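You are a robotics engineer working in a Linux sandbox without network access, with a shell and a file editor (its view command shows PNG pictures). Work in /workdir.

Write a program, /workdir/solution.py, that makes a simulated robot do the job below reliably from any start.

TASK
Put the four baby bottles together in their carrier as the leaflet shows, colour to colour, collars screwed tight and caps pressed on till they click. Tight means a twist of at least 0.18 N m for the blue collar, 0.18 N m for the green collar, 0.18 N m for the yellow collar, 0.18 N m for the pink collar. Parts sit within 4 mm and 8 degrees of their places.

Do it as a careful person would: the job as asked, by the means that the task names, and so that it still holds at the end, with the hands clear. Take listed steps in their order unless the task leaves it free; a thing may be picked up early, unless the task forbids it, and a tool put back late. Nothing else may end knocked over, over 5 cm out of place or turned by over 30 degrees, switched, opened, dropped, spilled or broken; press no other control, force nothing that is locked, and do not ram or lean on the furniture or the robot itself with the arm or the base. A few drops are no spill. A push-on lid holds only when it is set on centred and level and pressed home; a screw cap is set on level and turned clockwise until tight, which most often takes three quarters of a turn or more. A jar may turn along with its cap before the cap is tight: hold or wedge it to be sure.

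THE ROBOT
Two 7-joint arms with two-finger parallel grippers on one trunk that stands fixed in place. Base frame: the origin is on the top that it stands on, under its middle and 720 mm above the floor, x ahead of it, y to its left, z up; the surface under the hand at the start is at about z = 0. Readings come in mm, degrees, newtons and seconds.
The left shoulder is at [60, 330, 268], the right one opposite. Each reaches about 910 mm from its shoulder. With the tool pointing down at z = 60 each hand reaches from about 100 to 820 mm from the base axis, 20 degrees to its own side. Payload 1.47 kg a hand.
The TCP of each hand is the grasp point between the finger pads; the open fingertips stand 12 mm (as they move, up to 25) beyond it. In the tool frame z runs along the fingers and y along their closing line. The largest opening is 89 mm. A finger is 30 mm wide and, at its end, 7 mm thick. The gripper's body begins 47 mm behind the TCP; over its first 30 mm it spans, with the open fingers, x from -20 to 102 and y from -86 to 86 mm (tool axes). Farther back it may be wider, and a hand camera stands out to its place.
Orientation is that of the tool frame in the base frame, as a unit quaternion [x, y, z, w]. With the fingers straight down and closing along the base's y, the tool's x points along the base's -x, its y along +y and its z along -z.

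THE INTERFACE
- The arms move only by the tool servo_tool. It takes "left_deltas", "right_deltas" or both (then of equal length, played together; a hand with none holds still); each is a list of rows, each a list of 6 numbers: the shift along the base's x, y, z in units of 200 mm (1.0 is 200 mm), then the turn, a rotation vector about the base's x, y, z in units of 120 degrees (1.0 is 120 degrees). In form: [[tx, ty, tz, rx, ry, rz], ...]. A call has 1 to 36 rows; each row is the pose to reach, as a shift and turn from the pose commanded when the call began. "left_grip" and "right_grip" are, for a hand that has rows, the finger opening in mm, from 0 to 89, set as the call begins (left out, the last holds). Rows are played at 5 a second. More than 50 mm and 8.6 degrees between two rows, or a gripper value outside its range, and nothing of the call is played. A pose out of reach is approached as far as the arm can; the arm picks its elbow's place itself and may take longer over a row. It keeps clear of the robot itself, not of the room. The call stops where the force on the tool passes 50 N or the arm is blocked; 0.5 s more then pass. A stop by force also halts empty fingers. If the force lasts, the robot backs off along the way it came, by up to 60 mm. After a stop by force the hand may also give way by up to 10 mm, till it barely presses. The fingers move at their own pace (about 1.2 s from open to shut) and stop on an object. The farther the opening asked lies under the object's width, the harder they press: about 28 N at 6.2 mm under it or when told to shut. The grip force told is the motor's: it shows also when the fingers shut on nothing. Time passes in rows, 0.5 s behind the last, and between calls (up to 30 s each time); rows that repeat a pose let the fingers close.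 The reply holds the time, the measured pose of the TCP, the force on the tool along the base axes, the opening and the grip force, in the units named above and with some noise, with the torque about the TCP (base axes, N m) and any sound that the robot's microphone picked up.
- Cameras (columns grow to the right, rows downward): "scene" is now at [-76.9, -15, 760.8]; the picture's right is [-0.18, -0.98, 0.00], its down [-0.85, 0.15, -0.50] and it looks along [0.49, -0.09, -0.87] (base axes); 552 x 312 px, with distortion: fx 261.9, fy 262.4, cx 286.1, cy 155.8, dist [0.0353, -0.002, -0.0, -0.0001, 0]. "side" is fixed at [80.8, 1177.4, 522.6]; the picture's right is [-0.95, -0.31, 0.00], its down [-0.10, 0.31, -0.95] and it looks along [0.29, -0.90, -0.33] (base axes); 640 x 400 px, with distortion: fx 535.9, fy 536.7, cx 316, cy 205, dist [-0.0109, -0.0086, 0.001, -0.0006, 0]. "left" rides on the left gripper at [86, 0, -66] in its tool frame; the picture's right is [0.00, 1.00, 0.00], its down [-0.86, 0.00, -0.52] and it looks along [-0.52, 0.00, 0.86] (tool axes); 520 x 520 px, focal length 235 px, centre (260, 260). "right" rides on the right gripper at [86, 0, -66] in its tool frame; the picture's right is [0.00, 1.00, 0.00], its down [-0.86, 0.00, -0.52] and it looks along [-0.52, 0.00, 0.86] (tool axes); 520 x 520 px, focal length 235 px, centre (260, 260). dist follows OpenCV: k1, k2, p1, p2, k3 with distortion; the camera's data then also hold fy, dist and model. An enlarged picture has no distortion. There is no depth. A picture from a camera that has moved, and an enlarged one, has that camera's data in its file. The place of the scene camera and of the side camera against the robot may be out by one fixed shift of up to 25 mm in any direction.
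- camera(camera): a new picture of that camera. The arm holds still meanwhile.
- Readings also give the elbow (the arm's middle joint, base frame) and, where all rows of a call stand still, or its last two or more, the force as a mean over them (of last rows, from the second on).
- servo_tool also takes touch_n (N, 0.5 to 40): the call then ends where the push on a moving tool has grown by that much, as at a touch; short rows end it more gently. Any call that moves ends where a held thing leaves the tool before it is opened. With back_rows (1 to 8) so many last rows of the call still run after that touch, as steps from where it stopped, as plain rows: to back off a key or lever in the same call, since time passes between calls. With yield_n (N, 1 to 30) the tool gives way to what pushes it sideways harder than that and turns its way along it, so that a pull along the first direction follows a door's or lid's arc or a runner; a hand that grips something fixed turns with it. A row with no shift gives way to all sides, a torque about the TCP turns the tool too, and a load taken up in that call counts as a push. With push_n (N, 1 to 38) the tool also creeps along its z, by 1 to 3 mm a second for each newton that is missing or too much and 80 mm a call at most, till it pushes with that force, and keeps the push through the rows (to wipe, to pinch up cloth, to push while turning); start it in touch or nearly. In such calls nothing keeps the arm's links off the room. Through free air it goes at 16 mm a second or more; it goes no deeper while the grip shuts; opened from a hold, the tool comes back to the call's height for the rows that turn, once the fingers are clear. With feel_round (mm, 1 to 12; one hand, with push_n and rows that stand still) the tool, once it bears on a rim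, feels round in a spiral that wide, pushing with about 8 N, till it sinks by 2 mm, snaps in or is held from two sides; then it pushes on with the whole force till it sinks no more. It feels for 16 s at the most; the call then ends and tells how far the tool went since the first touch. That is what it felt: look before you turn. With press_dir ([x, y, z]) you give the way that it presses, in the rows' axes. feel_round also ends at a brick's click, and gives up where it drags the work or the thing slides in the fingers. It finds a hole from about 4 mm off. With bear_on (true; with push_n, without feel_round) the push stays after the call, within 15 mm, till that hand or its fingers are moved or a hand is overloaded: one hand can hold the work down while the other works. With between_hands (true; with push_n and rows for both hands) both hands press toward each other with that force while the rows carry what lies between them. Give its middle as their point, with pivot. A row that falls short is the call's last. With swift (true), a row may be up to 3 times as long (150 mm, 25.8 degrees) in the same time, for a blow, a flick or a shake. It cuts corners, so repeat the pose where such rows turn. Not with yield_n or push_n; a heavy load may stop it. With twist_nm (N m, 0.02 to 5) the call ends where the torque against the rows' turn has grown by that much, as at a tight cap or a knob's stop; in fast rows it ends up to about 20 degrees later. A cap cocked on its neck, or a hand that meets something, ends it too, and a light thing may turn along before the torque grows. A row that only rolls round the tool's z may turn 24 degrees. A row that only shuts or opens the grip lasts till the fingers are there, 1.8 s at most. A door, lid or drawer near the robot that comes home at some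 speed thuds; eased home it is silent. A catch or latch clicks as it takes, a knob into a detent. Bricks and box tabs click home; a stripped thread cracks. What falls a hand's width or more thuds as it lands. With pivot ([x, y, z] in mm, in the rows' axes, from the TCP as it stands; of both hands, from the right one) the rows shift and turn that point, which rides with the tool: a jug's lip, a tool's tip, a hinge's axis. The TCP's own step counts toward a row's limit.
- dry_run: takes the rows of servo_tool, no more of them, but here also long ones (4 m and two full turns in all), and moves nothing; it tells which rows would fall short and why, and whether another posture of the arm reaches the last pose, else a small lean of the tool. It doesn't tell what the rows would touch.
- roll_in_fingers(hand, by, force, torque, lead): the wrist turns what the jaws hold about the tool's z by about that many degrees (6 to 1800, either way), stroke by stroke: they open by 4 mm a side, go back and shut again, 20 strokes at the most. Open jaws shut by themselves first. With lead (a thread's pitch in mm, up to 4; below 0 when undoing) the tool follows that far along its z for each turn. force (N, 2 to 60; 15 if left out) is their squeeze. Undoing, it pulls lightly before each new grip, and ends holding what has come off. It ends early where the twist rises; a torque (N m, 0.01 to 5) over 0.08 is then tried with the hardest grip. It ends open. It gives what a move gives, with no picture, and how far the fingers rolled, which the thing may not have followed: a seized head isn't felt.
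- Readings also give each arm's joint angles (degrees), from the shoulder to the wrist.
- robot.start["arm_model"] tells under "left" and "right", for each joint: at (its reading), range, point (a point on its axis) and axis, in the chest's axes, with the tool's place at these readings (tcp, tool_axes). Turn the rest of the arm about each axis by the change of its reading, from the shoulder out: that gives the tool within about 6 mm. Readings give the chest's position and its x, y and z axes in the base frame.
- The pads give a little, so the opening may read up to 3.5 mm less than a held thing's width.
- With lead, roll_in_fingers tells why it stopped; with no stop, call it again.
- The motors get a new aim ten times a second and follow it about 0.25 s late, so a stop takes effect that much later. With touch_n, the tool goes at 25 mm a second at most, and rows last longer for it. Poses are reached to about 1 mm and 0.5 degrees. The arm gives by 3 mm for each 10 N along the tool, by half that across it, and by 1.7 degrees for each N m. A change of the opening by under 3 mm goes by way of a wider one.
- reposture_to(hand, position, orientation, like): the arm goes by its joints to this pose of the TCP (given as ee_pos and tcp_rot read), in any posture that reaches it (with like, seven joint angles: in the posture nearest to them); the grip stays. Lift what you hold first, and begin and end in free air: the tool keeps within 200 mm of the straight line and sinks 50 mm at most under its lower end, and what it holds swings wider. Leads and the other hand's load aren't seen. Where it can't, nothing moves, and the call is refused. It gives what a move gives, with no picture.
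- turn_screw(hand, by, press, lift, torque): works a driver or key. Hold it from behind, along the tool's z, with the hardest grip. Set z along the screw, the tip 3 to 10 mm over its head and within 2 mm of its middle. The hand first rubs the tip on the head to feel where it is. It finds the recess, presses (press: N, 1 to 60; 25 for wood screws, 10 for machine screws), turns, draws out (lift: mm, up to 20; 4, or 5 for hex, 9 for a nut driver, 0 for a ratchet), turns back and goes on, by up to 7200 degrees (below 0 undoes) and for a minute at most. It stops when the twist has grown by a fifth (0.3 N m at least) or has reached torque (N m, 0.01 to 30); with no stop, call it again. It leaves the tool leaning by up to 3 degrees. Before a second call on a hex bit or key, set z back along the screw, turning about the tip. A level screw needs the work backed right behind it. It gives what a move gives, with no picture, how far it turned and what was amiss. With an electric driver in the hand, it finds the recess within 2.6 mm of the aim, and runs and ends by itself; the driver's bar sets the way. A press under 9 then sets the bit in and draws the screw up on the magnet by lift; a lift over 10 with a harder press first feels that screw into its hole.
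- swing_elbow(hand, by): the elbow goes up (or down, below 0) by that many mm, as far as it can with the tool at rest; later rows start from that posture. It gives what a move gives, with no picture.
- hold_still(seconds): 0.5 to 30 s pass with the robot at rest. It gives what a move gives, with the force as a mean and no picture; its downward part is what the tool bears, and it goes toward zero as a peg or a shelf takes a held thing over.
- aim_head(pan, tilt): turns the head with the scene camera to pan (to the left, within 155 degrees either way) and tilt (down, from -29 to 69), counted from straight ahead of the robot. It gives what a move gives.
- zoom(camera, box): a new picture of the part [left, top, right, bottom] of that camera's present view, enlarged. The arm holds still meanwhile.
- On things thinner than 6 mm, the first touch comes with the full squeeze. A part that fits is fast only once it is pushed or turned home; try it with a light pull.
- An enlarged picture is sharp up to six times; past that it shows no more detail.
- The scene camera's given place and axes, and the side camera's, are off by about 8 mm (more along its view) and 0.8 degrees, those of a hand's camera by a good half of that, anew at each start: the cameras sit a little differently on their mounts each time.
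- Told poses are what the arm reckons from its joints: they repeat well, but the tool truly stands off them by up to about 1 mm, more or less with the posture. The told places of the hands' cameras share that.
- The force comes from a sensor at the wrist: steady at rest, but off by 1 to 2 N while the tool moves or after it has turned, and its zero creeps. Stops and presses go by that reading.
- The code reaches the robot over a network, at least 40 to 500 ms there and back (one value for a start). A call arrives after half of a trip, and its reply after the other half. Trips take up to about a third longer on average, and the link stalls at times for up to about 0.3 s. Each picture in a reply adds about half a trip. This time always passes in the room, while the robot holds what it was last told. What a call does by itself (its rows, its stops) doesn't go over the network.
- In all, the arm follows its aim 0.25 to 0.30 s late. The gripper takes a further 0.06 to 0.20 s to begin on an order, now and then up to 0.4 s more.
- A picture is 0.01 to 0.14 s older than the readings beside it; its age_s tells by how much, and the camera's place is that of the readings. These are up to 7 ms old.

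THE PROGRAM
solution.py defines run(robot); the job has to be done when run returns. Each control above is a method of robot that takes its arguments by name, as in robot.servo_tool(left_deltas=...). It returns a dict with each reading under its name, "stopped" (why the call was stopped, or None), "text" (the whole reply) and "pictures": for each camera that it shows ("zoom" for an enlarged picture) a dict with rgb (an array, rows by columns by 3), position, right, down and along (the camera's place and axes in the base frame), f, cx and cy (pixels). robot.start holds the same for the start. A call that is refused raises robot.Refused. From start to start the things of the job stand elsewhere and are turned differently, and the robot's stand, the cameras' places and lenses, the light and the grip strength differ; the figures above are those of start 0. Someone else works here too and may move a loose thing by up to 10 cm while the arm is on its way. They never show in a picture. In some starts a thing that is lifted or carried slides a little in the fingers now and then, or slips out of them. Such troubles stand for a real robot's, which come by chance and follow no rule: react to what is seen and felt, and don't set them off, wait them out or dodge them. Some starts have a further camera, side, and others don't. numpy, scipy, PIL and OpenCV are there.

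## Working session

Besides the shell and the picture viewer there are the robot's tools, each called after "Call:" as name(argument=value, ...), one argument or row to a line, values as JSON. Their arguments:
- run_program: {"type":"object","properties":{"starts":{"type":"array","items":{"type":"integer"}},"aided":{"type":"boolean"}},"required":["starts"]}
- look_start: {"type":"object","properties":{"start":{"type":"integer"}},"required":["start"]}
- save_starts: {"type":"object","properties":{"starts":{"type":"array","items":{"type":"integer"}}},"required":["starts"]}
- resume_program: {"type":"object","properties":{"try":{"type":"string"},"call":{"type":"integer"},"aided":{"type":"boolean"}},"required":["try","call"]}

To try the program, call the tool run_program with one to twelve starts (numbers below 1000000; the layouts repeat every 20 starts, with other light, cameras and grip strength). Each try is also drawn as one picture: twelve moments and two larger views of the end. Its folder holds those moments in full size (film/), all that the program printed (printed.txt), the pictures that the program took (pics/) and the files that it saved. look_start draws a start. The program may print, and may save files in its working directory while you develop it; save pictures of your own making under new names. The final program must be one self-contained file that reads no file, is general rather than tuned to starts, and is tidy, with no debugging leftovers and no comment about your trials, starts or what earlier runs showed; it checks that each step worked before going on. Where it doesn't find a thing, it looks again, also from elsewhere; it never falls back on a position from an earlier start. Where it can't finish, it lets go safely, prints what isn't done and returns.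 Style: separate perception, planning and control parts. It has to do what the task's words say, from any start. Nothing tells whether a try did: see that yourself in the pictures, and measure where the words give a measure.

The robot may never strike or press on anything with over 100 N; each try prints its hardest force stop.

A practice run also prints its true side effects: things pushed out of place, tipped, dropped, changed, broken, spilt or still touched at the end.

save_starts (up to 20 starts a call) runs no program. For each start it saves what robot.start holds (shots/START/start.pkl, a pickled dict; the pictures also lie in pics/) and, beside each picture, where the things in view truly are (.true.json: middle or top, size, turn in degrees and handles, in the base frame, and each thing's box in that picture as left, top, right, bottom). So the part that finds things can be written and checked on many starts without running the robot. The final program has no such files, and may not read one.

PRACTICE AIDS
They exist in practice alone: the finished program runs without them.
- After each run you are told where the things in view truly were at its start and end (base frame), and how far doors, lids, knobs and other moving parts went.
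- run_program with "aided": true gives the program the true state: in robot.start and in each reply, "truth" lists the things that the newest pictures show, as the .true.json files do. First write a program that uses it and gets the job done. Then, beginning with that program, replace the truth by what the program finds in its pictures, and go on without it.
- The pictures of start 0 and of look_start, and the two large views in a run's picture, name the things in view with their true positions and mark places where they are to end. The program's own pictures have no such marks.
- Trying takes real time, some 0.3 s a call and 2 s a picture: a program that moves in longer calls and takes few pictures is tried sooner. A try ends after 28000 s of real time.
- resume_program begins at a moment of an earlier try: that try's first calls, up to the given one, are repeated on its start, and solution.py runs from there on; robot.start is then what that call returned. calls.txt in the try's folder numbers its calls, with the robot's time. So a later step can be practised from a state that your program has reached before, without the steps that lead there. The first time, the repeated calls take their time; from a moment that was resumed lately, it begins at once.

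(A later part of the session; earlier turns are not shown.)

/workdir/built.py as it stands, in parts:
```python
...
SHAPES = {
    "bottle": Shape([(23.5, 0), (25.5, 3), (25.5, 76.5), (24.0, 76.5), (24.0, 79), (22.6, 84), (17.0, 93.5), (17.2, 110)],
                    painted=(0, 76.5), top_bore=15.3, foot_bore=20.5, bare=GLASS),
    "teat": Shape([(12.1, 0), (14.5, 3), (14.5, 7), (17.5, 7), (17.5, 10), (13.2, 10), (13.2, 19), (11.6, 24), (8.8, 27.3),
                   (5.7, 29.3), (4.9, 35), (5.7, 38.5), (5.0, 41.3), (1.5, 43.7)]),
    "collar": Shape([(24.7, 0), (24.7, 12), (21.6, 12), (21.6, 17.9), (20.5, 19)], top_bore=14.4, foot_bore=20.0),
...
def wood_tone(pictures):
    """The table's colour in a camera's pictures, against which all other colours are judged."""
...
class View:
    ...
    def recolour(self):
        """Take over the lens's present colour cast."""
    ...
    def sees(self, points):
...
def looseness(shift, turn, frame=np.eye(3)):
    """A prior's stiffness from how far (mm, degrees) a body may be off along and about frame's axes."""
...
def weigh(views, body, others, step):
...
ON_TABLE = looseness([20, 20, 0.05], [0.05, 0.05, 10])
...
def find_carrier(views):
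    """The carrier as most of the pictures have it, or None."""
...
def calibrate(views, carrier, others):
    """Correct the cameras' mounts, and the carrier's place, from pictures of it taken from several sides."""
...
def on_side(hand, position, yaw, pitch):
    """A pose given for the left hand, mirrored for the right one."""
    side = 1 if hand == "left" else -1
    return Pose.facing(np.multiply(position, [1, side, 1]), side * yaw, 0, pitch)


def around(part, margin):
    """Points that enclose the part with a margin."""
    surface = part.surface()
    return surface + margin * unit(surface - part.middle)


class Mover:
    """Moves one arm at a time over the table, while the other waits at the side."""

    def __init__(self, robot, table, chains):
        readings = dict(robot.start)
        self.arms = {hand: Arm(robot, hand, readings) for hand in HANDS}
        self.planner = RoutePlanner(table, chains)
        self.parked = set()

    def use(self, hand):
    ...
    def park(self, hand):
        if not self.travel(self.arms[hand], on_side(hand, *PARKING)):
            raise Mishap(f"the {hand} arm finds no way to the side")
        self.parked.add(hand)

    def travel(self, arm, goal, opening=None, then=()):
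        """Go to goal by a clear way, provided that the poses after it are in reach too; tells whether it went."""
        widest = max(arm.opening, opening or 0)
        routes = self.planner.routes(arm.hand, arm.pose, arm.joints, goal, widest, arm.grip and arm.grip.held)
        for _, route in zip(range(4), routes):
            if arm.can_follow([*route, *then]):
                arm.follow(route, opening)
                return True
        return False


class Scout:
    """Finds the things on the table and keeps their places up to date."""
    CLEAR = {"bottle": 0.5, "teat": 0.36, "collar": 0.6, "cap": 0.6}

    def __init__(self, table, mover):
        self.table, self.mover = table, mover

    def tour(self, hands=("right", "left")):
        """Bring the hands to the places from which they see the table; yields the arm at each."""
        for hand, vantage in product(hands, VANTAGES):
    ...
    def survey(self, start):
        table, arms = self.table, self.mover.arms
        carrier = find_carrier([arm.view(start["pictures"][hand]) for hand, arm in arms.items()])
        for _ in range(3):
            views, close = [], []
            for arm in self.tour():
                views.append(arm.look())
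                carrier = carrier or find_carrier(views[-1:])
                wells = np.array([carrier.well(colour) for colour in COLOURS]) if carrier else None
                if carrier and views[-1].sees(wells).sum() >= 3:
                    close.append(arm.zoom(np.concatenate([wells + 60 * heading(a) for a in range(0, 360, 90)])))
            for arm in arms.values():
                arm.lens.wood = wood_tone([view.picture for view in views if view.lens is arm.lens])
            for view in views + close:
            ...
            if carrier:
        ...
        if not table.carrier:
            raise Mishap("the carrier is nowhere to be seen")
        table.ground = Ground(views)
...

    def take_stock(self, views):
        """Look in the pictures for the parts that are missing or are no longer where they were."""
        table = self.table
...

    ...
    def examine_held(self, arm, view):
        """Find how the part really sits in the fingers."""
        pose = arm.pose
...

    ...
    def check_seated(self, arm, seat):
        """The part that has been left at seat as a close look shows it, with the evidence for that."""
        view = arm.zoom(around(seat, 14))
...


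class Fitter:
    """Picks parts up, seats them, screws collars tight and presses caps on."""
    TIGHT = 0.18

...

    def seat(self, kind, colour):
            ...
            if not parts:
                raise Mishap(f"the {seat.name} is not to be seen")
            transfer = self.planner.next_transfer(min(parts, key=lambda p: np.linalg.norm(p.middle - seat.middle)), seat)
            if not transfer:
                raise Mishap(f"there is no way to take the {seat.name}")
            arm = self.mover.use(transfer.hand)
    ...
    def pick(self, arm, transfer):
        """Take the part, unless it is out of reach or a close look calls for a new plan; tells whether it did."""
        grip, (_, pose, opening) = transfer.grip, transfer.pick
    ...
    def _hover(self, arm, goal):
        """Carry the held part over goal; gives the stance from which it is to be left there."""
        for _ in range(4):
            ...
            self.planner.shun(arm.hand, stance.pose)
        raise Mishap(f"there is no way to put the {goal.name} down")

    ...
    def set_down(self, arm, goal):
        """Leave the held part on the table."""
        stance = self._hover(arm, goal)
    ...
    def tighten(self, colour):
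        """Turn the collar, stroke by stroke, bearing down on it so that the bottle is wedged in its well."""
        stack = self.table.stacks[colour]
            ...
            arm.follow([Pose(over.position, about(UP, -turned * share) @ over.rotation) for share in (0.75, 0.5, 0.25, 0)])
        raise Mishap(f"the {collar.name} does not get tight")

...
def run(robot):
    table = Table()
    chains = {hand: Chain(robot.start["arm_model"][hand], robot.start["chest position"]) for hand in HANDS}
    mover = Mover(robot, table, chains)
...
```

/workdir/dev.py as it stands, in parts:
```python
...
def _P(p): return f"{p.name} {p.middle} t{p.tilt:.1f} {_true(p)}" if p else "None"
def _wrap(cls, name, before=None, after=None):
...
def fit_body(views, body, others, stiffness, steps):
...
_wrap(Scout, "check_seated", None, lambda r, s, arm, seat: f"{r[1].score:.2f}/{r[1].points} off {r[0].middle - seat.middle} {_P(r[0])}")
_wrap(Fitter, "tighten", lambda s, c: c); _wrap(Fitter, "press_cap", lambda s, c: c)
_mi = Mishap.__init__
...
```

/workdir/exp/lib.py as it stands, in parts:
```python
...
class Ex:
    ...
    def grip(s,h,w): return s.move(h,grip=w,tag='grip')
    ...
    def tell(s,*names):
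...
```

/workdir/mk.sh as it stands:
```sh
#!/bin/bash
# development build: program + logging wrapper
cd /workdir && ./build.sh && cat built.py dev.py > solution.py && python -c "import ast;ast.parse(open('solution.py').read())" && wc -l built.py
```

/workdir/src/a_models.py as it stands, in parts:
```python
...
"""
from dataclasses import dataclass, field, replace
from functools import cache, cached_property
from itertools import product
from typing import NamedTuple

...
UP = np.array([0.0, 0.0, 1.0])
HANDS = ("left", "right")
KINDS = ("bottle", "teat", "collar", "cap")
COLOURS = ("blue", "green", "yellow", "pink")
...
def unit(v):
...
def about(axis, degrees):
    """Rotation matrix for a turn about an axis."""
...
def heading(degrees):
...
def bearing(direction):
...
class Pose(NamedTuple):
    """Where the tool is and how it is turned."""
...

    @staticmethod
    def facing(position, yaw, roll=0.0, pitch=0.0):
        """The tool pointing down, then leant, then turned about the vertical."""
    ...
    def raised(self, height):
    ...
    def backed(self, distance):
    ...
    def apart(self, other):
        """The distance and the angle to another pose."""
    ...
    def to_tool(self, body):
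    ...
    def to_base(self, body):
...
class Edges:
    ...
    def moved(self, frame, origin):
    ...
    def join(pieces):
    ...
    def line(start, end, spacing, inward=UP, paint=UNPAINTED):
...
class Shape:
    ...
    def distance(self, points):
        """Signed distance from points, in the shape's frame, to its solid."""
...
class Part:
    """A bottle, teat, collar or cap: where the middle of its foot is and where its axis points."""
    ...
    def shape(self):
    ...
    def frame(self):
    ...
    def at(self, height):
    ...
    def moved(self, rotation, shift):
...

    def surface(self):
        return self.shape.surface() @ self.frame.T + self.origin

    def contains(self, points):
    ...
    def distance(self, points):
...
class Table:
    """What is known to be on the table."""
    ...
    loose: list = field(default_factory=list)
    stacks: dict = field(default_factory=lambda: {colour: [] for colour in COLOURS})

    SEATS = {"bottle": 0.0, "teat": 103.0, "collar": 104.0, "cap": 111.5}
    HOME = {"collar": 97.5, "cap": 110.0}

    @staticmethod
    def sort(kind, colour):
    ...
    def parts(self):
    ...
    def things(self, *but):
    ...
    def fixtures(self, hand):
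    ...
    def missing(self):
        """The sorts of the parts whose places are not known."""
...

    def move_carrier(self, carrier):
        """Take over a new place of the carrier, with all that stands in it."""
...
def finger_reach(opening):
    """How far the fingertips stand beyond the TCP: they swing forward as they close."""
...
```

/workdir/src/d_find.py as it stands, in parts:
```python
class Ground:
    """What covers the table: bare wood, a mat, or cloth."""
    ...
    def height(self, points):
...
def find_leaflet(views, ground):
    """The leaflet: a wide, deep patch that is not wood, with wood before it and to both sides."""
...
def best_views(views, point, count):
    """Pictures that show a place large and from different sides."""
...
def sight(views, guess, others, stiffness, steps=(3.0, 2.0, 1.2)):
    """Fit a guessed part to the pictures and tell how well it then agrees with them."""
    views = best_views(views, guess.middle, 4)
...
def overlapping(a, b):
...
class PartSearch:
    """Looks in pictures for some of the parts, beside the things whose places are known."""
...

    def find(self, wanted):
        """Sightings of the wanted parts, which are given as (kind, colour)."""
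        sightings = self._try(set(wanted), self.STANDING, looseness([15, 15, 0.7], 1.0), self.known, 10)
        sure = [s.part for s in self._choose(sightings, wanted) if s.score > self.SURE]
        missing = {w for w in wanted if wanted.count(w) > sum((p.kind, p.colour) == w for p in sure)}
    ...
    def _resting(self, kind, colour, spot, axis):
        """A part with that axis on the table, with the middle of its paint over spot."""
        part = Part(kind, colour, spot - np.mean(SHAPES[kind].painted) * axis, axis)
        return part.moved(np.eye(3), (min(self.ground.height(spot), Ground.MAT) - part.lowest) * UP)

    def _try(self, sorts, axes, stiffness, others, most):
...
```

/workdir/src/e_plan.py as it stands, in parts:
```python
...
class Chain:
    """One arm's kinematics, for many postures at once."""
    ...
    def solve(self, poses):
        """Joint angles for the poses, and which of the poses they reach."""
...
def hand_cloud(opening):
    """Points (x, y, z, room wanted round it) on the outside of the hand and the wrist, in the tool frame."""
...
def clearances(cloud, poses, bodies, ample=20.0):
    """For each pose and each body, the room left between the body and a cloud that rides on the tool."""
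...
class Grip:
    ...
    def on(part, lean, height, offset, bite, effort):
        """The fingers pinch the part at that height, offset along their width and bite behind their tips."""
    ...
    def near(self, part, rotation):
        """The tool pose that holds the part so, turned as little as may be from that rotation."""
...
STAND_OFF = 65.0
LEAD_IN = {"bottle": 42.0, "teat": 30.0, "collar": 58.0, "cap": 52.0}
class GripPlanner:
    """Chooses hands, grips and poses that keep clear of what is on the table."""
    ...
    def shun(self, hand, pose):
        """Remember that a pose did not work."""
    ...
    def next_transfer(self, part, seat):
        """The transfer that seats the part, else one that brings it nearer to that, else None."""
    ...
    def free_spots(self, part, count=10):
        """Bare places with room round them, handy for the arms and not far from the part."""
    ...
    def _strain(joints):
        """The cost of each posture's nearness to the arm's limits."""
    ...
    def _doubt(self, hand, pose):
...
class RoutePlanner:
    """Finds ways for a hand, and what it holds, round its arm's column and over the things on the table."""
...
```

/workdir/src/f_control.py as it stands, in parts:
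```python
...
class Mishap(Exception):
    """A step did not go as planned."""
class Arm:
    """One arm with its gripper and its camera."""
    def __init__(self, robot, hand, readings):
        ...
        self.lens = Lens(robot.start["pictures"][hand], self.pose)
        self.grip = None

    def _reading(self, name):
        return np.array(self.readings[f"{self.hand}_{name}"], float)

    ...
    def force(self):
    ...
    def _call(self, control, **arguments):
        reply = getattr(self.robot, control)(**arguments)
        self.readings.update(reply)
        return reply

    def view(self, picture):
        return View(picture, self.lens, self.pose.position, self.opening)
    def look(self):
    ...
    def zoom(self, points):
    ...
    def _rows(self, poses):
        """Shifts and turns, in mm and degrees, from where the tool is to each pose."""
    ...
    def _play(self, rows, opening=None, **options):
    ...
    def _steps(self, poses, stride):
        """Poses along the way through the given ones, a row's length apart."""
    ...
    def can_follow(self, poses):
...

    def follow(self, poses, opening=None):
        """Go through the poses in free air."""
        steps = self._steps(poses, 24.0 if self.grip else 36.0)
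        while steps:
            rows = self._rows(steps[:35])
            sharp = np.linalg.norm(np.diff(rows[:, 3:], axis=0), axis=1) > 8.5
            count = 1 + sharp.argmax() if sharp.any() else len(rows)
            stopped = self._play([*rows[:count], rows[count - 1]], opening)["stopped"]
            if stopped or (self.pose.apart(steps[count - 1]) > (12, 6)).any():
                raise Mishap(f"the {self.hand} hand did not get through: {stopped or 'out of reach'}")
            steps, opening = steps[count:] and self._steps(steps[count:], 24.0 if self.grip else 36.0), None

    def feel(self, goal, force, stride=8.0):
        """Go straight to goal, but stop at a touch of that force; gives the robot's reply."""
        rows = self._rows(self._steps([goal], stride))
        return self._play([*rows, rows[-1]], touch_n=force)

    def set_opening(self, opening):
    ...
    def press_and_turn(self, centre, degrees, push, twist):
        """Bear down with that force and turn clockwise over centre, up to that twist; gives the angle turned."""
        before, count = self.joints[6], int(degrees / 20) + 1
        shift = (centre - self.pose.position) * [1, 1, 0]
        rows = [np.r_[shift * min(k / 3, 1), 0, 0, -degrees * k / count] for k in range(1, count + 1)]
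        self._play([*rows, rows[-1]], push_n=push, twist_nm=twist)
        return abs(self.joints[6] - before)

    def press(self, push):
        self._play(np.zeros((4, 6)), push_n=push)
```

```bash
cd /workdir && cut -c1-220 runs/013_start0/log.txt | sed -n '28,200p'; ls runs/013_start0/pics | head -3;  ls runs/013_start0/pics | tail -3
```

```text
#40 [44]   camera 16
#41 [44]   zoom 17
#43 [47]    l 12 {'left_grip': 88.0} [379.7 189.8 300.1] [-90.  -0.   0.] F [-0.7, 0.3, -0.2] Mz -0.06 w 88.8 q [ -3 -27  22 129  10  77 104] 
#44 [47]   camera 18
#45 [47]   zoom 19
#47 [50]    l 11 {'left_grip': 88.0} [280.  520.7 329.7] [-95.   0.  -0.] F [-0.6, -0.3, -0.5] Mz -0.06 w 88.8 q [-15 -39 -18 132 -11  86  57] 
#48 [50]   camera 20
#49 [50]   zoom 21
#49 [50] survey -> carrier [373.  -70.2  -0.1] 89.9 leaflet [545.  -30.2   0. ] missing [] [('left', array([0.3, 1.1, 3.4]), array([0.1, 0.2, 0. ])), ('right', array([-2.1,  2. ,  3.8]), array([ 0.1,  0. , -0.3]))]
#49 [50] next_transfer -> left pink bottle [525.8 253.5  56.5] t0.1 ERR [-0.2  0.5  1.5] tilt 0 lean 0 cost 0.0 open 48 goal [ 372.9 -190.2   62.9] t0
#51 [63]    l 14 {'left_grip': 48.0} [526.3 253.2 186.3] [173.   0.  -0.] F [-1.0, -0.2, -0.2] Mz -0.08 w 47.7 q [ 18   3  -9 120   1  57   2] 
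#52 [63]   zoom 22
#53 [63]   camera 23
#53 [63] sight 0.61 pink bottle [526.  253.7  55.6] t0.2 ERR [0.  0.7 0.6] tilt 0 moved [ 0.2  0.2 -0.9]
#54 [64]    l 2 {} [525.4 253.  175.4] [173.  -0.   0.] F [-0.8, -0.3, -0.2] Mz -0.07 w 47.7 q [ 18   4  -9 122   1  54   2] 
#55 [68]    l 8 {'touch_n': 5} [525.9 254.1 120.6] [173.   0.  -0.] F [0.1, 0.0, -0.4] Mz 0.0 w 47.7 q [ 17   9  -8 125   2  46   1] 
#56 [69]    l 1 {'left_grip': 0.0} [525.9 254.2 120.7] [173.   0.  -0.] F [0.0, -0.2, 0.2] Mz 0.0 w 35.1 q [ 17   9  -8 125   2  46   1] 
#57 [70]    l 3 {} [526.7 254.2 145.4] [173.   0.   0.] F [0.1, 0.0, -0.6] Mz -0.01 w 35.1 q [ 17   6  -8 124   1  50   2] 
#59 [76]    l 26 {} [ 372.4 -190.4  170.3] [120.   0.  -0.] F [0.1, 0.2, -0.7] Mz 0.01 w 35.1 q [49 30 13 87 -7 64  3] 
#60 [76]   zoom 24
#60 [76] examine_held -> 0.82/130 origin [  0.1   0.9 120.3] lean 0.1 roll -0.4 pink bottle [ 371.8 -190.9  105. ] t0.6 ERR [ 0.8  0.1 -0. ] tilt 1
#60 [76] examine_seat -> 0.77 carrier [373.5 -70.2   0. ] 90.0 [ 373.5 -190.2    8. ]
#61 [78]    l 2 {} [ 373.4 -189.8  164.5] [120.  -0.  -0.] F [0.3, 0.0, -0.3] Mz 0.01 w 35.1 q [49 30 13 87 -8 64  4] 
#62 [80]    l 9 {'touch_n': 5} [ 373.6 -189.8  128.5] [120.  -0.   0.] F [-0.4, 0.6, 2.6] Mz 0.0 w 35.1 q [49 32 13 90 -8 58  4] 
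#63 [81]    l 1 {'left_grip': 48.0} [ 373.5 -189.7  126.4] [120.  -0.   0.] F [0.0, 0.3, 0.1] Mz 0.0 w 48.1 q [49 32 12 90 -8 58  4] 
#64 [82]    l 3 {} [ 373.4 -189.9  191.6] [120.  -0.   0.] F [0.0, -0.2, -0.3] Mz 0.0 w 48.1 q [49 29 13 85 -7 67  3] 
#65 [82]   zoom 25
#65 [82] check_seated -> 0.72/132 off [ 0.5 -0.8  0.6] pink bottle [ 374.  -190.9   63.6] t0.1 ERR [ 1.  -0.9  0.6] tilt 0
#65 [82] next_transfer -> left yellow bottle [618.1 416.1  55.9] t1.3 ERR [0.1 0.1 0.9] tilt 0 lean 0 cost 0.1 open 48 goal [ 373.5 -110.2   63. ] t0
#67 [88]    l 20 {'left_grip': 48.0} [615.4 414.9 185.3] [-144.   -0.    1.] F [0.0, -0.1, -0.2] Mz -0.01 w 48.1 q [  9  20 -20 100   7  60  23] 
#68 [88]   zoom 26
#69 [88]   camera 27
#69 [88] sight 0.56 yellow bottle [618.6 416.3  55. ] t0.1 ERR [0.6 0.3 0. ] tilt 0 moved [ 0.5  0.1 -0.9]
#70 [89]    l 2 {} [618.9 415.9 174.7] [-144.   -0.   -0.] F [0.0, -0.1, -0.2] Mz -0.01 w 48.1 q [  8  22 -20  98   8  61  22] 
#71 [92]    l 8 {'touch_n': 5} [618.6 416.4 119.8] [-144.   -0.   -0.] F [0.1, -0.2, 0.0] Mz 0.0 w 48.1 q [  8  26 -19 102  10  54  21] 
#72 [93]    l 1 {'left_grip': 0.0} [618.7 416.5 120.1] [-143.   -0.   -0.] F [0.2, -0.1, 0.2] Mz 0.0 w 35.9 q [  8  26 -19 102  10  54  21] 
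#73 [95]    l 3 {} [618.6 416.5 145.1] [-143.   -0.   -0.] F [0.2, 0.0, -0.9] Mz 0.0 w 35.9 q [  8  24 -19 101   9  57  22] 
#75 [102]    l 31 {} [ 372.8 -110.1  169.7] [120.   0.  -0.] F [0.2, 0.0, -1.0] Mz 0.0 w 35.9 q [ 42  17  14 106  -5  58  -2] 
#76 [102]   zoom 28
#76 [102] examine_held -> 0.72/131 origin [ -0.8   0.6 120.4] lean 0.1 roll -0.2 yellow bottle [ 371.8 -109.6  104.3] t0.5 ERR [-0.2  0.4 -0.7] tilt 0
#76 [102] examine_seat -> 0.67 carrier [373.  -69.8   0. ] 90.0 [ 373.  -109.8    8. ]
#77 [103]    l 2 {} [ 374.  -110.3  165.7] [120.  -0.   0.] F [0.2, 0.0, -0.5] Mz 0.0 w 35.9 q [ 42  17  14 106  -5  57  -2] 
#78 [105]    l 9 {'touch_n': 5} [ 374.2 -110.8  128.1] [120.  -0.   0.] F [-0.2, 0.2, 3.4] Mz 0.0 w 35.9 q [ 44  20  11 109  -5  52  -2] 
#79 [107]    l 1 {'left_grip': 48.0} [ 374.2 -110.6  128. ] [120.  -0.   0.] F [-0.3, 0.0, -0.5] Mz 0.0 w 48.1 q [ 44  20  11 109  -5  52  -2] 
#80 [108]    l 3 {} [ 372.9 -110.3  191.5] [120.  -0.   0.] F [-0.2, 0.1, -0.2] Mz 0.0 w 48.1 q [ 44  15  12 104  -4  61  -2] 
#81 [108]   zoom 29
#81 [108] check_seated -> 0.65/133 off [ 1.  -0.8  0.5] yellow bottle [ 374.  -110.6   63.5] t0.3 ERR [-0.   0.4  0.5] tilt 0
#81 [108] next_transfer -> left green bottle [481.3  27.3  54.7] t0.2 ERR [ 0.3  0.3 -0.3] tilt 0 lean 0 cost 0.0 open 48 goal [373.1 -29.8  63. ] t0
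#83 [111]    l 7 {'left_grip': 48.0} [481.9  26.4 184.4] [143.  -0.  -0.] F [-0.1, 0.2, 0.1] Mz 0.01 w 48.1 q [ 33  12   3 109  -1  59   0] 
#84 [111]   zoom 30
#85 [111]   camera 31
#85 [111] sight 0.65 green bottle [481.5  27.1  55.1] t0.2 ERR [0.5 0.1 0.1] tilt 0 moved [ 0.2 -0.2  0.4]
#86 [113]    l 2 {} [481.1  27.2 174.6] [143.  -0.  -0.] F [0.0, -0.1, -0.1] Mz 0.01 w 48.1 q [ 33  12   3 110  -1  57   0] 
#87 [116]    l 8 {'touch_n': 5} [481.8  27.3 120.1] [144.   0.   0.] F [-0.2, 0.1, 0.4] Mz 0.0 w 48.1 q [ 32  16   3 115  -1  49   0] 
#88 [117]    l 1 {'left_grip': 0.0} [481.8  27.3 120.3] [144.   0.   0.] F [-0.2, 0.3, 0.5] Mz 0.01 w 35.1 q [ 32  16   3 115  -1  49   0] 
#89 [118]    l 3 {} [481.9  27.1 145.7] [144.   0.   0.] F [-0.1, 0.3, 0.0] Mz -0.02 w 0.7 q [ 32  14   4 113  -1  52   0] 
#91 [119]    l 7 {} [482.1  26.7 144.8] [144.   0.   0.] F [-0.8, -0.2, 0.3] Mz 0.0 w 0.0 q [ 32  14   4 113  -1  52   0] ['stopped in row 1 (left hand): the held thing left the tool; the commanded pose is now the measur
#91 [119] MISHAP the left hand did not get through: stopped in row 1 (left hand): the held thing left the tool; the commanded pose is now the measured one
#91 [119] Traceback (most recent call last):
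  File "solution.py", line 1868, in run
    try: _run(_Proxy(robot))
         ~~~~^^^^^^^^^^^^^^^
  File "solution.py", line 1798, in run
    fitter.seat(kind, colour)
    ~~~~~~~~~~~^^^^^^^^^^^^^^
  File "solution.py", line 1658, in seat
    return self.insert(arm, kind, colour)
           ~~~~~~~~~~~^^^^^^^^^^^^^^^^^^^
  File "solution.py", line 1722, in insert
    stance = self._hover(arm, table.seat(kind, colour))
  File "solution.py", line 1696, in _hover
    if self.mover.travel(arm, stance.pose.raised(LEAD_IN[goal.kind]), then=[stance.pose]):
       ~~~~~~~~~~~~~~~~~^^^^^^^^^^^^^^^^^^^^^^^^^^^^^^^^^^^^^^^^^^^^^^^^^^^^^^^^^^^^^^^^^
  File "solution.py", line 1514, in travel
    arm.follow(route, opening)
    ~~~~~~~~~~^^^^^^^^^^^^^^^^
  File "solution.py", line 1444, in follow
    raise Mishap(f"the {self.hand} hand did not get through: {stopped or 'out of reach'}")
<run_path>.Mishap: the left hand did not get through: stopped in row 1 (left hand): the held thing left the tool; the commanded pose is now the measured one

000_left.json
000_left.png
000_right.json
099_zoom.png
100_left.json
100_left.png
```

```bash
cd /workdir && python - <<'E'
p='src/a_models.py'; t=open(p).read()
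t=t.replace("from itertools import product\n","from itertools import chain as in_turn, groupby, islice, product\n")
t=t.replace("from dataclasses import","from collections import Counter\nfrom contextlib import suppress\nfrom dataclasses import")
t=t.replace('''    def surface(self):
        return self.shape.surface() @ self.frame.T + self.origin
''','''    def upright(self):
        return replace(self, origin=self.middle - self.shape.height / 2 * UP, axis=UP)

    def sits_at(self, seat):
        """Whether the part is where that one is, as nearly as a picture can tell."""
        offset = self.middle - seat.middle
        return np.hypot(*offset[:2]) < 3.5 and abs(offset[2]) < 3.5 and self.tilt < 6

    def surface(self):
        return self.shape.surface() @ self.frame.T + self.origin
''')
t=t.replace('''    stacks: dict = field(default_factory=lambda: {colour: [] for colour in COLOURS})

    SEATS = {"bottle": 0.0, "teat": 103.0, "collar": 104.0, "cap": 111.5}
    HOME = {"collar": 97.5, "cap": 110.0}
''','''    stacks: dict = field(default_factory=lambda: {colour: [] for colour in COLOURS})
    done: set = field(default_factory=set)

    SEATS = {"bottle": 0.0, "teat": 103.0, "collar": 104.0, "cap": 111.5}
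    HOME = {"bottle": 0.0, "teat": 103.0, "collar": 97.5, "cap": 110.0}
''')
t=t.replace('''    def move_carrier(self''','''    def settle(self, kind, colour):
        """Note that the part is right home."""
        stack = self.stacks[colour]
        stack[-1] = replace(stack[-1], origin=stack[0].origin + self.HOME[kind] * UP)
        self.done.add((kind, colour))

    def unseat(self, colour):
        """Note that the top part of that stack is no longer there."""
        self.done.discard((self.stacks[colour].pop().kind, colour))

    def move_carrier(self''')
open(p,'w').write(t)

p='src/d_find.py'; t=open(p).read()
t=t.replace('''    def find(self, wanted):
        """Sightings of the wanted parts, which are given as (kind, colour)."""
        sightings = self._try(set(wanted), self.STANDING, looseness([15, 15, 0.7], 1.0), self.known, 10)
''','''    def find(self, wanted, guesses=()):
        """Sightings of the wanted parts, which are given as (kind, colour); guesses are tried besides the spots."""
        sightings = [sight(self.views, guess, self.known, looseness(6, 12)) for guess in guesses]
        sightings += self._try(set(wanted), self.STANDING, looseness([15, 15, 0.7], 1.0), self.known, 10)
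''')
t=t.replace('''        """A part with that axis on the table, with the middle of its paint over spot."""
        part = Part(kind, colour, spot - np.mean(SHAPES[kind].painted) * axis, axis)
        return part.moved(np.eye(3), (min(self.ground.height(spot), Ground.MAT) - part.lowest) * UP)
''','''        """A part with that axis on the table or on the carrier, with the middle of its paint over spot."""
        part = Part(kind, colour, spot - np.mean(SHAPES[kind].painted) * axis, axis)
        part = part.moved(np.eye(3), (min(self.ground.height(spot), Ground.MAT) - part.lowest) * UP)
        for carrier in (body for body in self.known if isinstance(body, Carrier)):
            while carrier.distance(part.surface()).min() < -2:
                part = part.moved(np.eye(3), 4 * UP)
        return part
''')
open(p,'w').write(t)

p='src/e_plan.py'; t=open(p).read()
t=t.replace('''    @staticmethod
    def _tenable(''','''    def stroke(self, part, tcp, opening):
        """The hand, the first pose and the angle of the longest clockwise turn that can be made straight over the part."""
        strokes = []
        for hand, chain in self.chains.items():
            poses = [Pose.facing(tcp, bearing(tcp - chain.base) + yaw) for yaw in range(330, 15, -15)]
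            joints, reached = chain.solve(poses + [pose.raised(40) for pose in poses])
            beside = [t for t in self.table.things() if np.linalg.norm((t.middle - part.middle)[:2]) > 20]
            clear = clearances(hand_cloud(opening), poses, beside + self.table.fixtures(hand)).min(1) > 2
            free = clear & reached.reshape(2, -1).all(0)
            for run in (list(run) for ok, run in groupby(range(len(poses)), free.__getitem__) if ok):
                cost = -len(run) / 4 + self._strain(joints)[run].min() + self._doubt(hand, poses[run[0]]) + (hand == "left")
                strokes.append((cost, hand, poses[run[0]], 15.0 * (len(run) - 1)))
        return min(strokes, key=lambda stroke: stroke[0])[1:] if strokes else None

    @staticmethod
    def _tenable(''')
open(p,'w').write(t)

p='src/f_control.py'; t=open(p).read()
t=t.replace('''        self.grip = None

''','''        self.grip = None
        self.clicked = False

''',1)
t=t.replace('''        self.readings.update(reply)
        return reply
''','''        self.readings.update(reply)
        self.clicked |= any(line.startswith("heard") and ("snap" in line or "click" in line) for line in reply["text"].splitlines())
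        return reply
''')
t=t.replace('''    def follow(self, poses, opening=None):
        """Go through the poses in free air."""
        steps = self._steps(poses, 24.0 if self.grip else 36.0)
        while steps:
            rows = self._rows(steps[:35])
            sharp = np.linalg.norm(np.diff(rows[:, 3:], axis=0), axis=1) > 8.5
            count = 1 + sharp.argmax() if sharp.any() else len(rows)
            stopped = self._play([*rows[:count], rows[count - 1]], opening)["stopped"]
            if stopped or (self.pose.apart(steps[count - 1]) > (12, 6)).any():
                raise Mishap(f"the {self.hand} hand did not get through: {stopped or 'out of reach'}")
            steps, opening = steps[count:] and self._steps(steps[count:], 24.0 if self.grip else 36.0), None

    def feel(self, goal, force, stride=8.0):
        """Go straight to goal, but stop at a touch of that force; gives the robot's reply."""
        rows = self._rows(self._steps([goal], stride))
        return self._play([*rows, rows[-1]], touch_n=force)
''','''    def check_grip(self):
        if self.grip and not self.holding:
            raise Mishap(f"the {self.grip.held.name} is not in the fingers, which stand at {self.opening:.0f} mm")

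    def follow(self, poses, opening=None):
        """Go through the poses in free air."""
        while poses:
            poses = self._steps(poses, 24.0 if self.grip else 36.0)
            rows = self._rows(poses[:35])
            sharp = np.linalg.norm(np.diff(rows[:, 3:], axis=0), axis=1) > 8.5
            count = 1 + sharp.argmax() if sharp.any() else len(rows)
            stopped = self._play([*rows[:count], rows[count - 1]], opening)["stopped"]
            self.check_grip()
            if stopped or (self.pose.apart(poses[count - 1]) > (12, 6)).any():
                raise Mishap(f"the {self.hand} hand did not get through: {stopped or 'out of reach'}")
            poses, opening = poses[count:], None

    def feel(self, goal, force, stride=8.0):
        """Go straight to goal, but stop at a touch of that force."""
        rows = self._rows(self._steps([goal], max(stride, self.pose.apart(goal)[0] / 30)))
        self._play([*rows, rows[-1]], touch_n=force)
        self.check_grip()
''')
t=t.replace('''        """Bear down with that force and turn clockwise over centre, up to that twist; gives the angle turned."""
        before, count = self.joints[6], int(degrees / 20) + 1
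        shift = (centre - self.pose.position) * [1, 1, 0]
        rows = [np.r_[shift * min(k / 3, 1), 0, 0, -degrees * k / count] for k in range(1, count + 1)]
        self._play([*rows, rows[-1]], push_n=push, twist_nm=twist)
        return abs(self.joints[6] - before)

    def press(self, push):
        self._play(np.zeros((4, 6)), push_n=push)
''','''        """Bear down with that force and turn clockwise over centre, up to that twist; gives the angle turned."""
        self._play(np.zeros((4, 6)), push_n=push)
        before = self.joints[6]
        degrees = min(degrees, 168 + (before if self.hand == "left" else -before))
        count, shift = int(degrees / 20) + 1, (centre - self.pose.position) * [1, 1, 0]
        rows = [np.r_[shift * min(k / 3, 1), 0, 0, -degrees * k / count] for k in range(1, count + 1)]
        self._play([*rows, rows[-1]], push_n=push, twist_nm=twist)
        return abs(self.joints[6] - before)
''')
open(p,'w').write(t)
E
cat > src/g_job.py <<'E'


# ======================================================================================
# The job
# ======================================================================================

VANTAGES = (((330, 230, 330), 0, 8), ((420, 180, 330), 75, 0), ((400, 400, 330), 80, 5),
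            ((400, 280, 330), 190, -8), ((380, 190, 300), 270, 0), ((280, 520, 330), 265, 0))
PARKING = ((180, 560, 350), 242, 0)


def on_side(hand, position, yaw, pitch):
    """A pose given for the left hand, mirrored for the right one."""
    side = 1 if hand == "left" else -1
    return Pose.facing(np.multiply(position, [1, side, 1]), side * yaw, 0, pitch)


def around(part, margin):
    """Points that enclose the part with a margin."""
    surface = part.surface()
    return surface + margin * unit(surface - part.middle)


class Mover:
    """Moves one arm at a time over the table, while the other waits at the side."""

    def __init__(self, robot, table, chains):
        readings = dict(robot.start)
        self.arms = {hand: Arm(robot, hand, readings) for hand in HANDS}
        self.planner = RoutePlanner(table, chains)
        self.parked = set()

    def use(self, hand):
        for other in set(HANDS) - {hand}:
            self.park(other)
        self.parked.discard(hand)
        return self.arms[hand]

    def park(self, hand):
        if hand not in self.parked and not self.travel(self.arms[hand], on_side(hand, *PARKING)):
            raise Mishap(f"the {hand} arm finds no way to the side")
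        self.parked.add(hand)

    def travel(self, arm, goal, opening=None, then=()):
        """Go to goal by a clear way, provided that the poses after it are in reach too; tells whether it went."""
        widest = max(arm.opening, opening or 0)
        routes = self.planner.routes(arm.hand, arm.pose, arm.joints, goal, widest, arm.grip and arm.grip.held)
        for route in islice(routes, 4):
            if arm.can_follow([*route, *then]):
                arm.follow(route, opening)
                return True
        return False


class Scout:
    """Finds the things on the table and keeps their places up to date."""
    CLEAR = {"bottle": 0.5, "teat": 0.36, "collar": 0.6, "cap": 0.6}

    def __init__(self, table, mover):
        self.table, self.mover = table, mover
        self.random = np.random.default_rng(0)
        self.disproved = []

    def _tour(self, hands=("right", "left"), scatter=0.0):
        """Bring the hands to places from which they see the table; yields a picture from each."""
        for hand, (position, yaw, pitch) in product(hands, VANTAGES):
            arm, stray = self.mover.use(hand), scatter * self.random.uniform(-1, 1, 4)
            if self.mover.travel(arm, on_side(hand, position + stray[:3] * [70, 70, 30], yaw + 20 * stray[3], pitch),
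                                 None if arm.grip else 88):
                yield arm, arm.look()

    def _circle(self, place):
        """Bring the nearer hand over a place from several sides; yields a picture from each."""
        arm = self.mover.use(HANDS[int(place[1] < 0)])
        base = self.mover.planner.chains[arm.hand].base
        azimuth, radius = bearing(place - base), np.linalg.norm((place - base)[:2])
        for yaw in azimuth + np.array([180, 90, 270, 30]):
            for reach in np.clip(radius, 260, 640) - np.array([0, 80, 160]):
                pose = Pose.facing(base + reach * heading(azimuth) - 40 * heading(yaw) + 250 * UP, yaw)
                if self.mover.travel(arm, pose, 88):
                    yield arm, arm.look()
                    break

    def survey(self, start):
        """Look the table over, set the cameras right by the carrier, and find all the things."""
        table, arms = self.table, self.mover.arms
        carrier = find_carrier([arm.view(start["pictures"][hand]) for hand, arm in arms.items()])
        for scatter in (0.0, 0.3, 0.6):
            views, close = [], []
            for arm, view in self._tour(scatter=scatter):
                views.append(view)
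                carrier = carrier or find_carrier([view])
                if carrier and view.sees(wells := np.array([carrier.well(colour) for colour in COLOURS])).sum() >= 3:
                    close.append(arm.zoom(np.concatenate([wells + 60 * heading(a) for a in range(0, 360, 90)])))
            for arm in arms.values():
                arm.lens.wood = wood_tone([view.picture for view in views if view.lens is arm.lens])
            for view in views + close:
                view.recolour()
            carrier = find_carrier(views)
            if carrier:
                table.carrier = carrier = calibrate(views + close, carrier, ())
                if weigh(close, carrier, (), 1.0).score > 0.5:
                    break
        if not table.carrier:
            raise Mishap("the carrier is nowhere to be seen")
        table.ground = Ground(views)
        table.leaflet = find_leaflet(views, table.ground)
        self._take_stock(views, 0.0, on_carrier=False)
        self.search()

    def search(self, near=None):
        """Look for the parts that are missing: round the given place first, then all over the table."""
        if not self.table.missing():
            return
        views = []
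        for _, view in in_turn(self._circle(near) if near is not None else (), self._tour(scatter=1.0)):
            views.append(view)
            self._take_stock(views[-8:], 0.9 if len(views) < 3 else 0.7)
            if not self.table.missing():
                return
        self._take_stock(views, 0.0)

    def _take_stock(self, views, strictness, on_carrier=True):
        """Look in the pictures for the parts that are missing or are no longer where they were."""
        table = self.table
        if self._gone(views, table.carrier):
            self._refind_carrier(views)
        gone = [part for part in table.loose if self._gone(views, part)]
        wanted = table.missing() + [(part.kind, part.colour) for part in gone]
        for sighting in self._find(views, wanted, gone, on_carrier) if wanted else []:
            part, clarity = sighting.part, sighting.score / self.CLEAR[sighting.part.kind]
            former = [old for old in table.loose if old in gone and old.name == part.name]
            doubted = any(old.name == part.name and overlapping(old, part) for old in self.disproved)
            if (part.kind, part.colour) in table.missing():
                table.loose += [part] if clarity > (1.0 if doubted else strictness) else []
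            elif former and clarity > 0.9:
                table.loose[table.loose.index(former[0])] = part

    def _find(self, views, wanted, gone, on_carrier=True):
        table = self.table

        def allowed(spot):
            beside_carrier = table.carrier.distance(spot[None] * [1, 1, 0])[0] > 0
            return table.leaflet.distance(spot[None])[0] > -5 and (on_carrier or beside_carrier)

        seats = [replace(table.seat(kind, well), colour=paint) for (kind, paint), well in product(set(wanted), COLOURS)
                 if on_carrier and len(table.stacks[well]) == KINDS.index(kind)]
        return PartSearch(views, table.ground, table.things(*gone), allowed).find(wanted, seats)

    def _gone(self, views, body):
        """Whether the pictures show the body's place well, and no sign of it."""
        evidence = weigh(best_views(views, body.middle, 3), body, self.table.things(body), 2.5)
        return evidence.points > 20 and evidence.outline < 0.15

    def _refind_carrier(self, views):
        table, carrier = self.table, find_carrier(views)
        if carrier:
            carrier = fit_body(views, carrier, (), ON_TABLE, (1.5, 1.0))
        if carrier and carrier.colours == table.carrier.colours and weigh(views, carrier, (), 1.5).score > 0.3:
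            table.move_carrier(carrier)
            return True
        return False

    def examine(self, arm, part):
        """Take a close look at a loose part and round it; gives the part as it now is, or None."""
        table = self.table
        close, wide = arm.zoom(around(part, 14)), arm.look()
        found = [sight([close], part, table.things(part), looseness(5, 4), (2.0, 1.2, 0.7, 0.4, 0.3, 0.2))]
        if found[0].score < self.CLEAR[part.kind]:
            found += self._find([close, wide], [(part.kind, part.colour)], [part])
        best = max(found, key=lambda sighting: sighting.score)
        table.loose.remove(part)
        if best.score < 0.6 * self.CLEAR[part.kind]:
            self.disproved.append(part)
            self.search(part.middle)
            return None
        seen = best.part.upright() if best.part.tilt < 3 else best.part
        table.loose.append(seen)
        self._take_stock([wide], 1.0)
        return seen if seen in table.loose else None

    def examine_held(self, arm, view):
        """Find how the part really sits in the fingers."""
        pose = arm.pose
        part = fit_body([view], pose.to_base(arm.grip.held), (), looseness([4, 1.2, 5], [1.5, 8, 1.5], pose.rotation),
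                        (1.5, 1.0, 0.6, 0.4, 0.3, 0.2))
        arm.grip = replace(arm.grip, held=pose.to_tool(part))
        return weigh([view], part, (), 1.0)

    def examine_seat(self, arm, view, colour):
        """Correct the places of the carrier and of what stands in that colour's well."""
        table = self.table
        held = [arm.pose.to_base(arm.grip.held)] if arm.grip else []
        others = table.parts() + held
        carrier = fit_body([view], table.carrier, others, looseness([4, 4, 0.05], [0.05, 0.05, 1.0]), (1.5, 1.0, 0.6, 0.4))
        evidence = weigh([view], carrier, others, 1.0)
        if evidence.score < 0.25:
            views = in_turn([arm.look()], (view for _, view in self._tour([arm.hand])))
            if not any(self._refind_carrier([view]) for view in views):
                raise Mishap("the carrier is nowhere to be seen")
            return evidence
        table.move_carrier(carrier)
        stack = table.stacks[colour]
        if stack:
            bottle = fit_body([view], stack[0], table.things(stack[0]) + held, looseness([1.2, 1.2, 0.3], 0.3), (0.7, 0.4, 0.3))
            stack[:] = [part.moved(np.eye(3), (bottle.middle - stack[0].middle) * [1, 1, 0]) for part in stack]
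        return evidence

    def check_seated(self, arm, seat):
        """The part that has been left at seat as a close look shows it, with the evidence for that."""
        view = arm.zoom(around(seat, 14))
        others = self.table.things(seat)
        part = fit_body([view], seat, others, looseness(3, 4), (1.5, 1.0, 0.6, 0.4, 0.3))
        return part, weigh([view], part, others, 1.0)


class Fitter:
    """Picks parts up, seats them, screws collars tight and presses caps on."""
    TIGHT = 0.18

    def __init__(self, table, chains, mover, scout):
        self.table, self.mover, self.scout = table, mover, scout
        self.planner = GripPlanner(table, chains)

    def fit(self, kind, colour):
        """Do one step of the leaflet for one bottle."""
        clicked = len(self.table.stacks[colour]) == KINDS.index(kind) and self.seat(kind, colour)
        if kind == "collar":
            self.tighten(colour)
        if kind == "cap" and not clicked:
            self.press_cap(colour)
        self.table.settle(kind, colour)

    def seat(self, kind, colour):
        """Bring the part to that colour's well, if need be by way of another place; tells whether it clicked."""
        table, sort = self.table, Table.sort(kind, colour)
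        for _ in range(12):
            if not any((part.kind, part.colour) == sort for part in table.loose):
                self.scout.search()
            seat = table.seat(kind, colour)
            part = min((p for p in table.loose if (p.kind, p.colour) == sort),
                       key=lambda p: np.linalg.norm(p.middle - seat.middle), default=None)
            if not part:
                raise Mishap(f"the {seat.name} is not to be seen")
            if part.sits_at(seat):
                table.loose.remove(part)
                table.stacks[colour].append(seat)
                return False
            transfer = self.planner.next_transfer(part, seat)
            if not transfer:
                raise Mishap(f"there is no way to take the {seat.name}")
            arm = self.mover.use(transfer.hand)
            if self.pick(arm, transfer):
                if transfer.goal is seat:
                    return self.insert(arm, kind, colour)
                self.set_down(arm, transfer.goal)
        raise Mishap(f"the {kind} for the {colour} bottle is not to be got hold of")

    def pick(self, arm, transfer):
        """Take the part, unless it is out of reach or a close look calls for a new plan; tells whether it did."""
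        grip, (_, planned, opening) = transfer.grip, transfer.pick
        if not self.mover.travel(arm, planned.backed(STAND_OFF), opening, then=[planned]):
            self.planner.shun(arm.hand, planned)
            return False
        part = self.scout.examine(arm, transfer.part)
        pose = part and grip.near(part, planned.rotation)
        if not pose or (pose.apart(planned) > (9, 8)).any():
            return False
        arm.follow([pose.backed(STAND_OFF - 10)])
        arm.feel(pose, 5)
        if arm.pose.apart(pose)[0] > 4:
            self.planner.shun(arm.hand, pose)
            arm.follow([pose.backed(STAND_OFF)])
            return False
        self.table.loose.remove(part)
        arm.set_opening(0)
        arm.grip = grip
        arm.check_grip()
        arm.follow([arm.pose.raised(25)])
        return True

    def _hover(self, arm, goal):
        """Carry the held part over goal; gives the stance from which it is to be left there."""
        for _ in range(4):
            stance = self.planner.stance(arm.hand, arm.grip, goal)
            if not stance:
                break
            if self.mover.travel(arm, stance.pose.raised(LEAD_IN[goal.kind]), then=[stance.pose]):
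                return stance
            self.planner.shun(arm.hand, stance.pose)
        raise Mishap(f"there is no way to put the {goal.name} down")

    @staticmethod
    def _let_go(arm, opening):
        arm.grip = None
        arm.set_opening(opening)
        arm.follow([arm.pose.backed(STAND_OFF)])

    def set_down(self, arm, goal):
        """Leave the held part on the table."""
        stance = self._hover(arm, goal)
        self.scout.examine_held(arm, arm.zoom(around(arm.pose.to_base(arm.grip.held), 14)))
        pose = arm.grip.near(goal, stance.pose.rotation)
        arm.follow([pose.raised(20)])
        arm.feel(pose.raised(-5), 3, stride=3)
        self.table.loose.append(arm.pose.to_base(arm.grip.held))
        self._let_go(arm, stance.opening)

    def insert(self, arm, kind, colour):
        """Set the held part in its place and let go of it; tells whether it clicked."""
        table, lead_in = self.table, LEAD_IN[kind]
        arm.clicked = False
        for _ in range(5):
            stance = self._hover(arm, table.seat(kind, colour))
            well = table.carrier.well(colour) + [45 * heading(a) for a in range(0, 360, 45)]
            view = arm.zoom(np.r_[around(arm.pose.to_base(arm.grip.held), 10), well])
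            self.scout.examine_held(arm, view)
            if self.scout.examine_seat(arm, view, colour).score < 0.25:
                continue
            seat = table.seat(kind, colour)
            pose = arm.grip.near(seat, stance.pose.rotation)
            if (pose.apart(stance.pose) > (10, 8)).any():
                continue
            arm.follow([pose.raised(lead_in - 5)])
            arm.feel(pose.raised(-2.5), 5, stride=5)
            if arm.pose.position[2] - pose.position[2] < 2.5:
                break
            arm.follow([pose.raised(lead_in)])
        else:
            raise Mishap(f"the {kind} does not go into its place on the {colour} bottle")
        if kind == "cap" and not arm.clicked:
            arm.feel(pose.raised(-10), 12, stride=2)
        table.stacks[colour].append(seat)
        self._let_go(arm, stance.opening)
        self.scout.check_seated(arm, seat)
        return arm.clicked

    def _come_over(self, part, tcp, opening):
        """Bring a hand straight over the part; gives the arm, its pose at tcp and how far it can turn from there."""
        for _ in range(3):
            stroke = self.planner.stroke(part, tcp, opening)
            if not stroke:
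                break
            hand, pose, degrees = stroke
            arm = self.mover.use(hand)
            if self.mover.travel(arm, pose.raised(40), opening, then=[pose]):
                return arm, pose, degrees
            self.planner.shun(hand, pose)
        raise Mishap(f"the {part.name} cannot be reached from above")

    def tighten(self, colour):
        """Turn the collar, stroke by stroke, bearing down on it so that the bottle is wedged in its well."""
        collar = self.table.stacks[colour][2]
        shoulder = collar.at(12.0 + finger_reach(43.2))
        arm, start, degrees = self._come_over(collar, shoulder, 58)
        total = 0.0
        while total < 1500:
            arm.feel(start.raised(1.0), 5)
            idle = arm.twist
            arm.set_opening(0)
            turned = arm.press_and_turn(shoulder, degrees, 20 if total < 200 else 37, 0.32)
            total += max(turned, 100)
            twist, sunk = arm.twist - idle, shoulder[2] - arm.pose.position[2]
            start = Pose(shoulder - sunk * UP, start.rotation)
            arm.set_opening(58)
            arm.follow([arm.pose.raised(12)])
            if twist > self.TIGHT + 0.04 and sunk > 4:
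                arm.follow([arm.pose.raised(45)])
                return
            over = start.raised(12)
            arm.follow([Pose(over.position, about(UP, -turned * share) @ over.rotation) for share in (0.75, 0.5, 0.25, 0)])
        raise Mishap(f"the {collar.name} does not get tight")

    def press_cap(self, colour):
        """Press on the cap's top with the fingertips till it clicks."""
        cap = self.table.stacks[colour][3]
        arm, top, _ = self._come_over(cap, cap.at(cap.shape.height + finger_reach(12)), 12)
        arm.feel(top.raised(-16), 22, stride=2)
        arm.follow([top.raised(30)])

    def recover(self):
        """After a mishap: put down what is still held, get clear, and find what has been lost."""
        for arm in (arm for hand, arm in self.mover.arms.items() if hand not in self.mover.parked):
            if arm.holding:
                with suppress(Mishap):
                    self._set_aside(arm)
            if arm.holding:
                with suppress(Mishap):
                    arm.feel(arm.pose.raised(-arm.pose.to_base(arm.grip.held).lowest - 5), 3)
            place = arm.pose.position
            with suppress(Mishap):
                self._let_go(arm, max(arm.opening, arm.grip.width + 12 if arm.grip else 0))
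            with suppress(Mishap):
                self.scout.search(place)

    def _set_aside(self, arm):
        part = arm.pose.to_base(arm.grip.held)
        for spot in self.planner.free_spots(part):
            goal = replace(part, origin=spot, axis=UP)
            if self.planner.stance(arm.hand, arm.grip, goal):
                return self.set_down(arm, goal)


def assemble(table, fitter):
    """Work through the leaflet's steps, each for all four bottles, taking up again whatever goes wrong."""
    setbacks = Counter()

    def due(step):
        kind, colour = step
        before = all((earlier, colour) in table.done for earlier in KINDS[:KINDS.index(kind)])
        return before and step not in table.done and setbacks[step] < 6

    def turn(step):
        kind, colour = step
        toward_supply = table.carrier.well(colour)[1] * (1 if kind in ("bottle", "teat") else -1)
        return KINDS.index(kind), setbacks[step] // 2, toward_supply

    while step := min(filter(due, product(KINDS, COLOURS)), key=turn, default=None):
        try:
            fitter.fit(*step)
        except Mishap as mishap:
            print(f"Setback: {mishap}.")
            setbacks[step] += 1
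            fitter.recover()


def run(robot):
    table = Table()
    chains = {hand: Chain(robot.start["arm_model"][hand], robot.start["chest position"]) for hand in HANDS}
    mover = Mover(robot, table, chains)
    scout = Scout(table, mover)
    fitter = Fitter(table, chains, mover, scout)
    try:
        scout.survey(robot.start)
        assemble(table, fitter)
    except Mishap as mishap:
        print(f"Stopping: {mishap}.")
    for hand in HANDS:
        with suppress(Mishap):
            mover.park(hand)
    undone = [f"{kind} of the {colour} bottle" for kind, colour in product(KINDS, COLOURS) if (kind, colour) not in table.done]
    print("Not done: " + ", ".join(undone) if undone else "All four bottles are put together.")
E
python - <<'E'
p='/workdir/dev.py'; t=open(p).read()
t=t.replace('''_wrap(Fitter, "tighten"''','''_wrap(Scout, "search", lambda s, near=None: f"{s.table.missing()} {near}", lambda r, s, near=None: f"{s.table.missing()} {_P(s.table.loose[-1]) if s.table.loose else ''}")
_wrap(Scout, "_find", None, lambda r, s, v, w, g, oc=True: f"{len(v)} views, gone {[p.name for p in g]} " + ("; ".join(f"{x.score:.2f} {_P(x.part)}" for x in r) if len(w) < 8 else str([round(x.score, 2) for x in r])))
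_wrap(Scout, "_refind_carrier", None, lambda r, s, v: f"{r} {s.table.carrier.origin}")
_wrap(Fitter, "tighten"''')
open(p,'w').write(t)
E
./mk.sh
```

```text
1953 built.py
```

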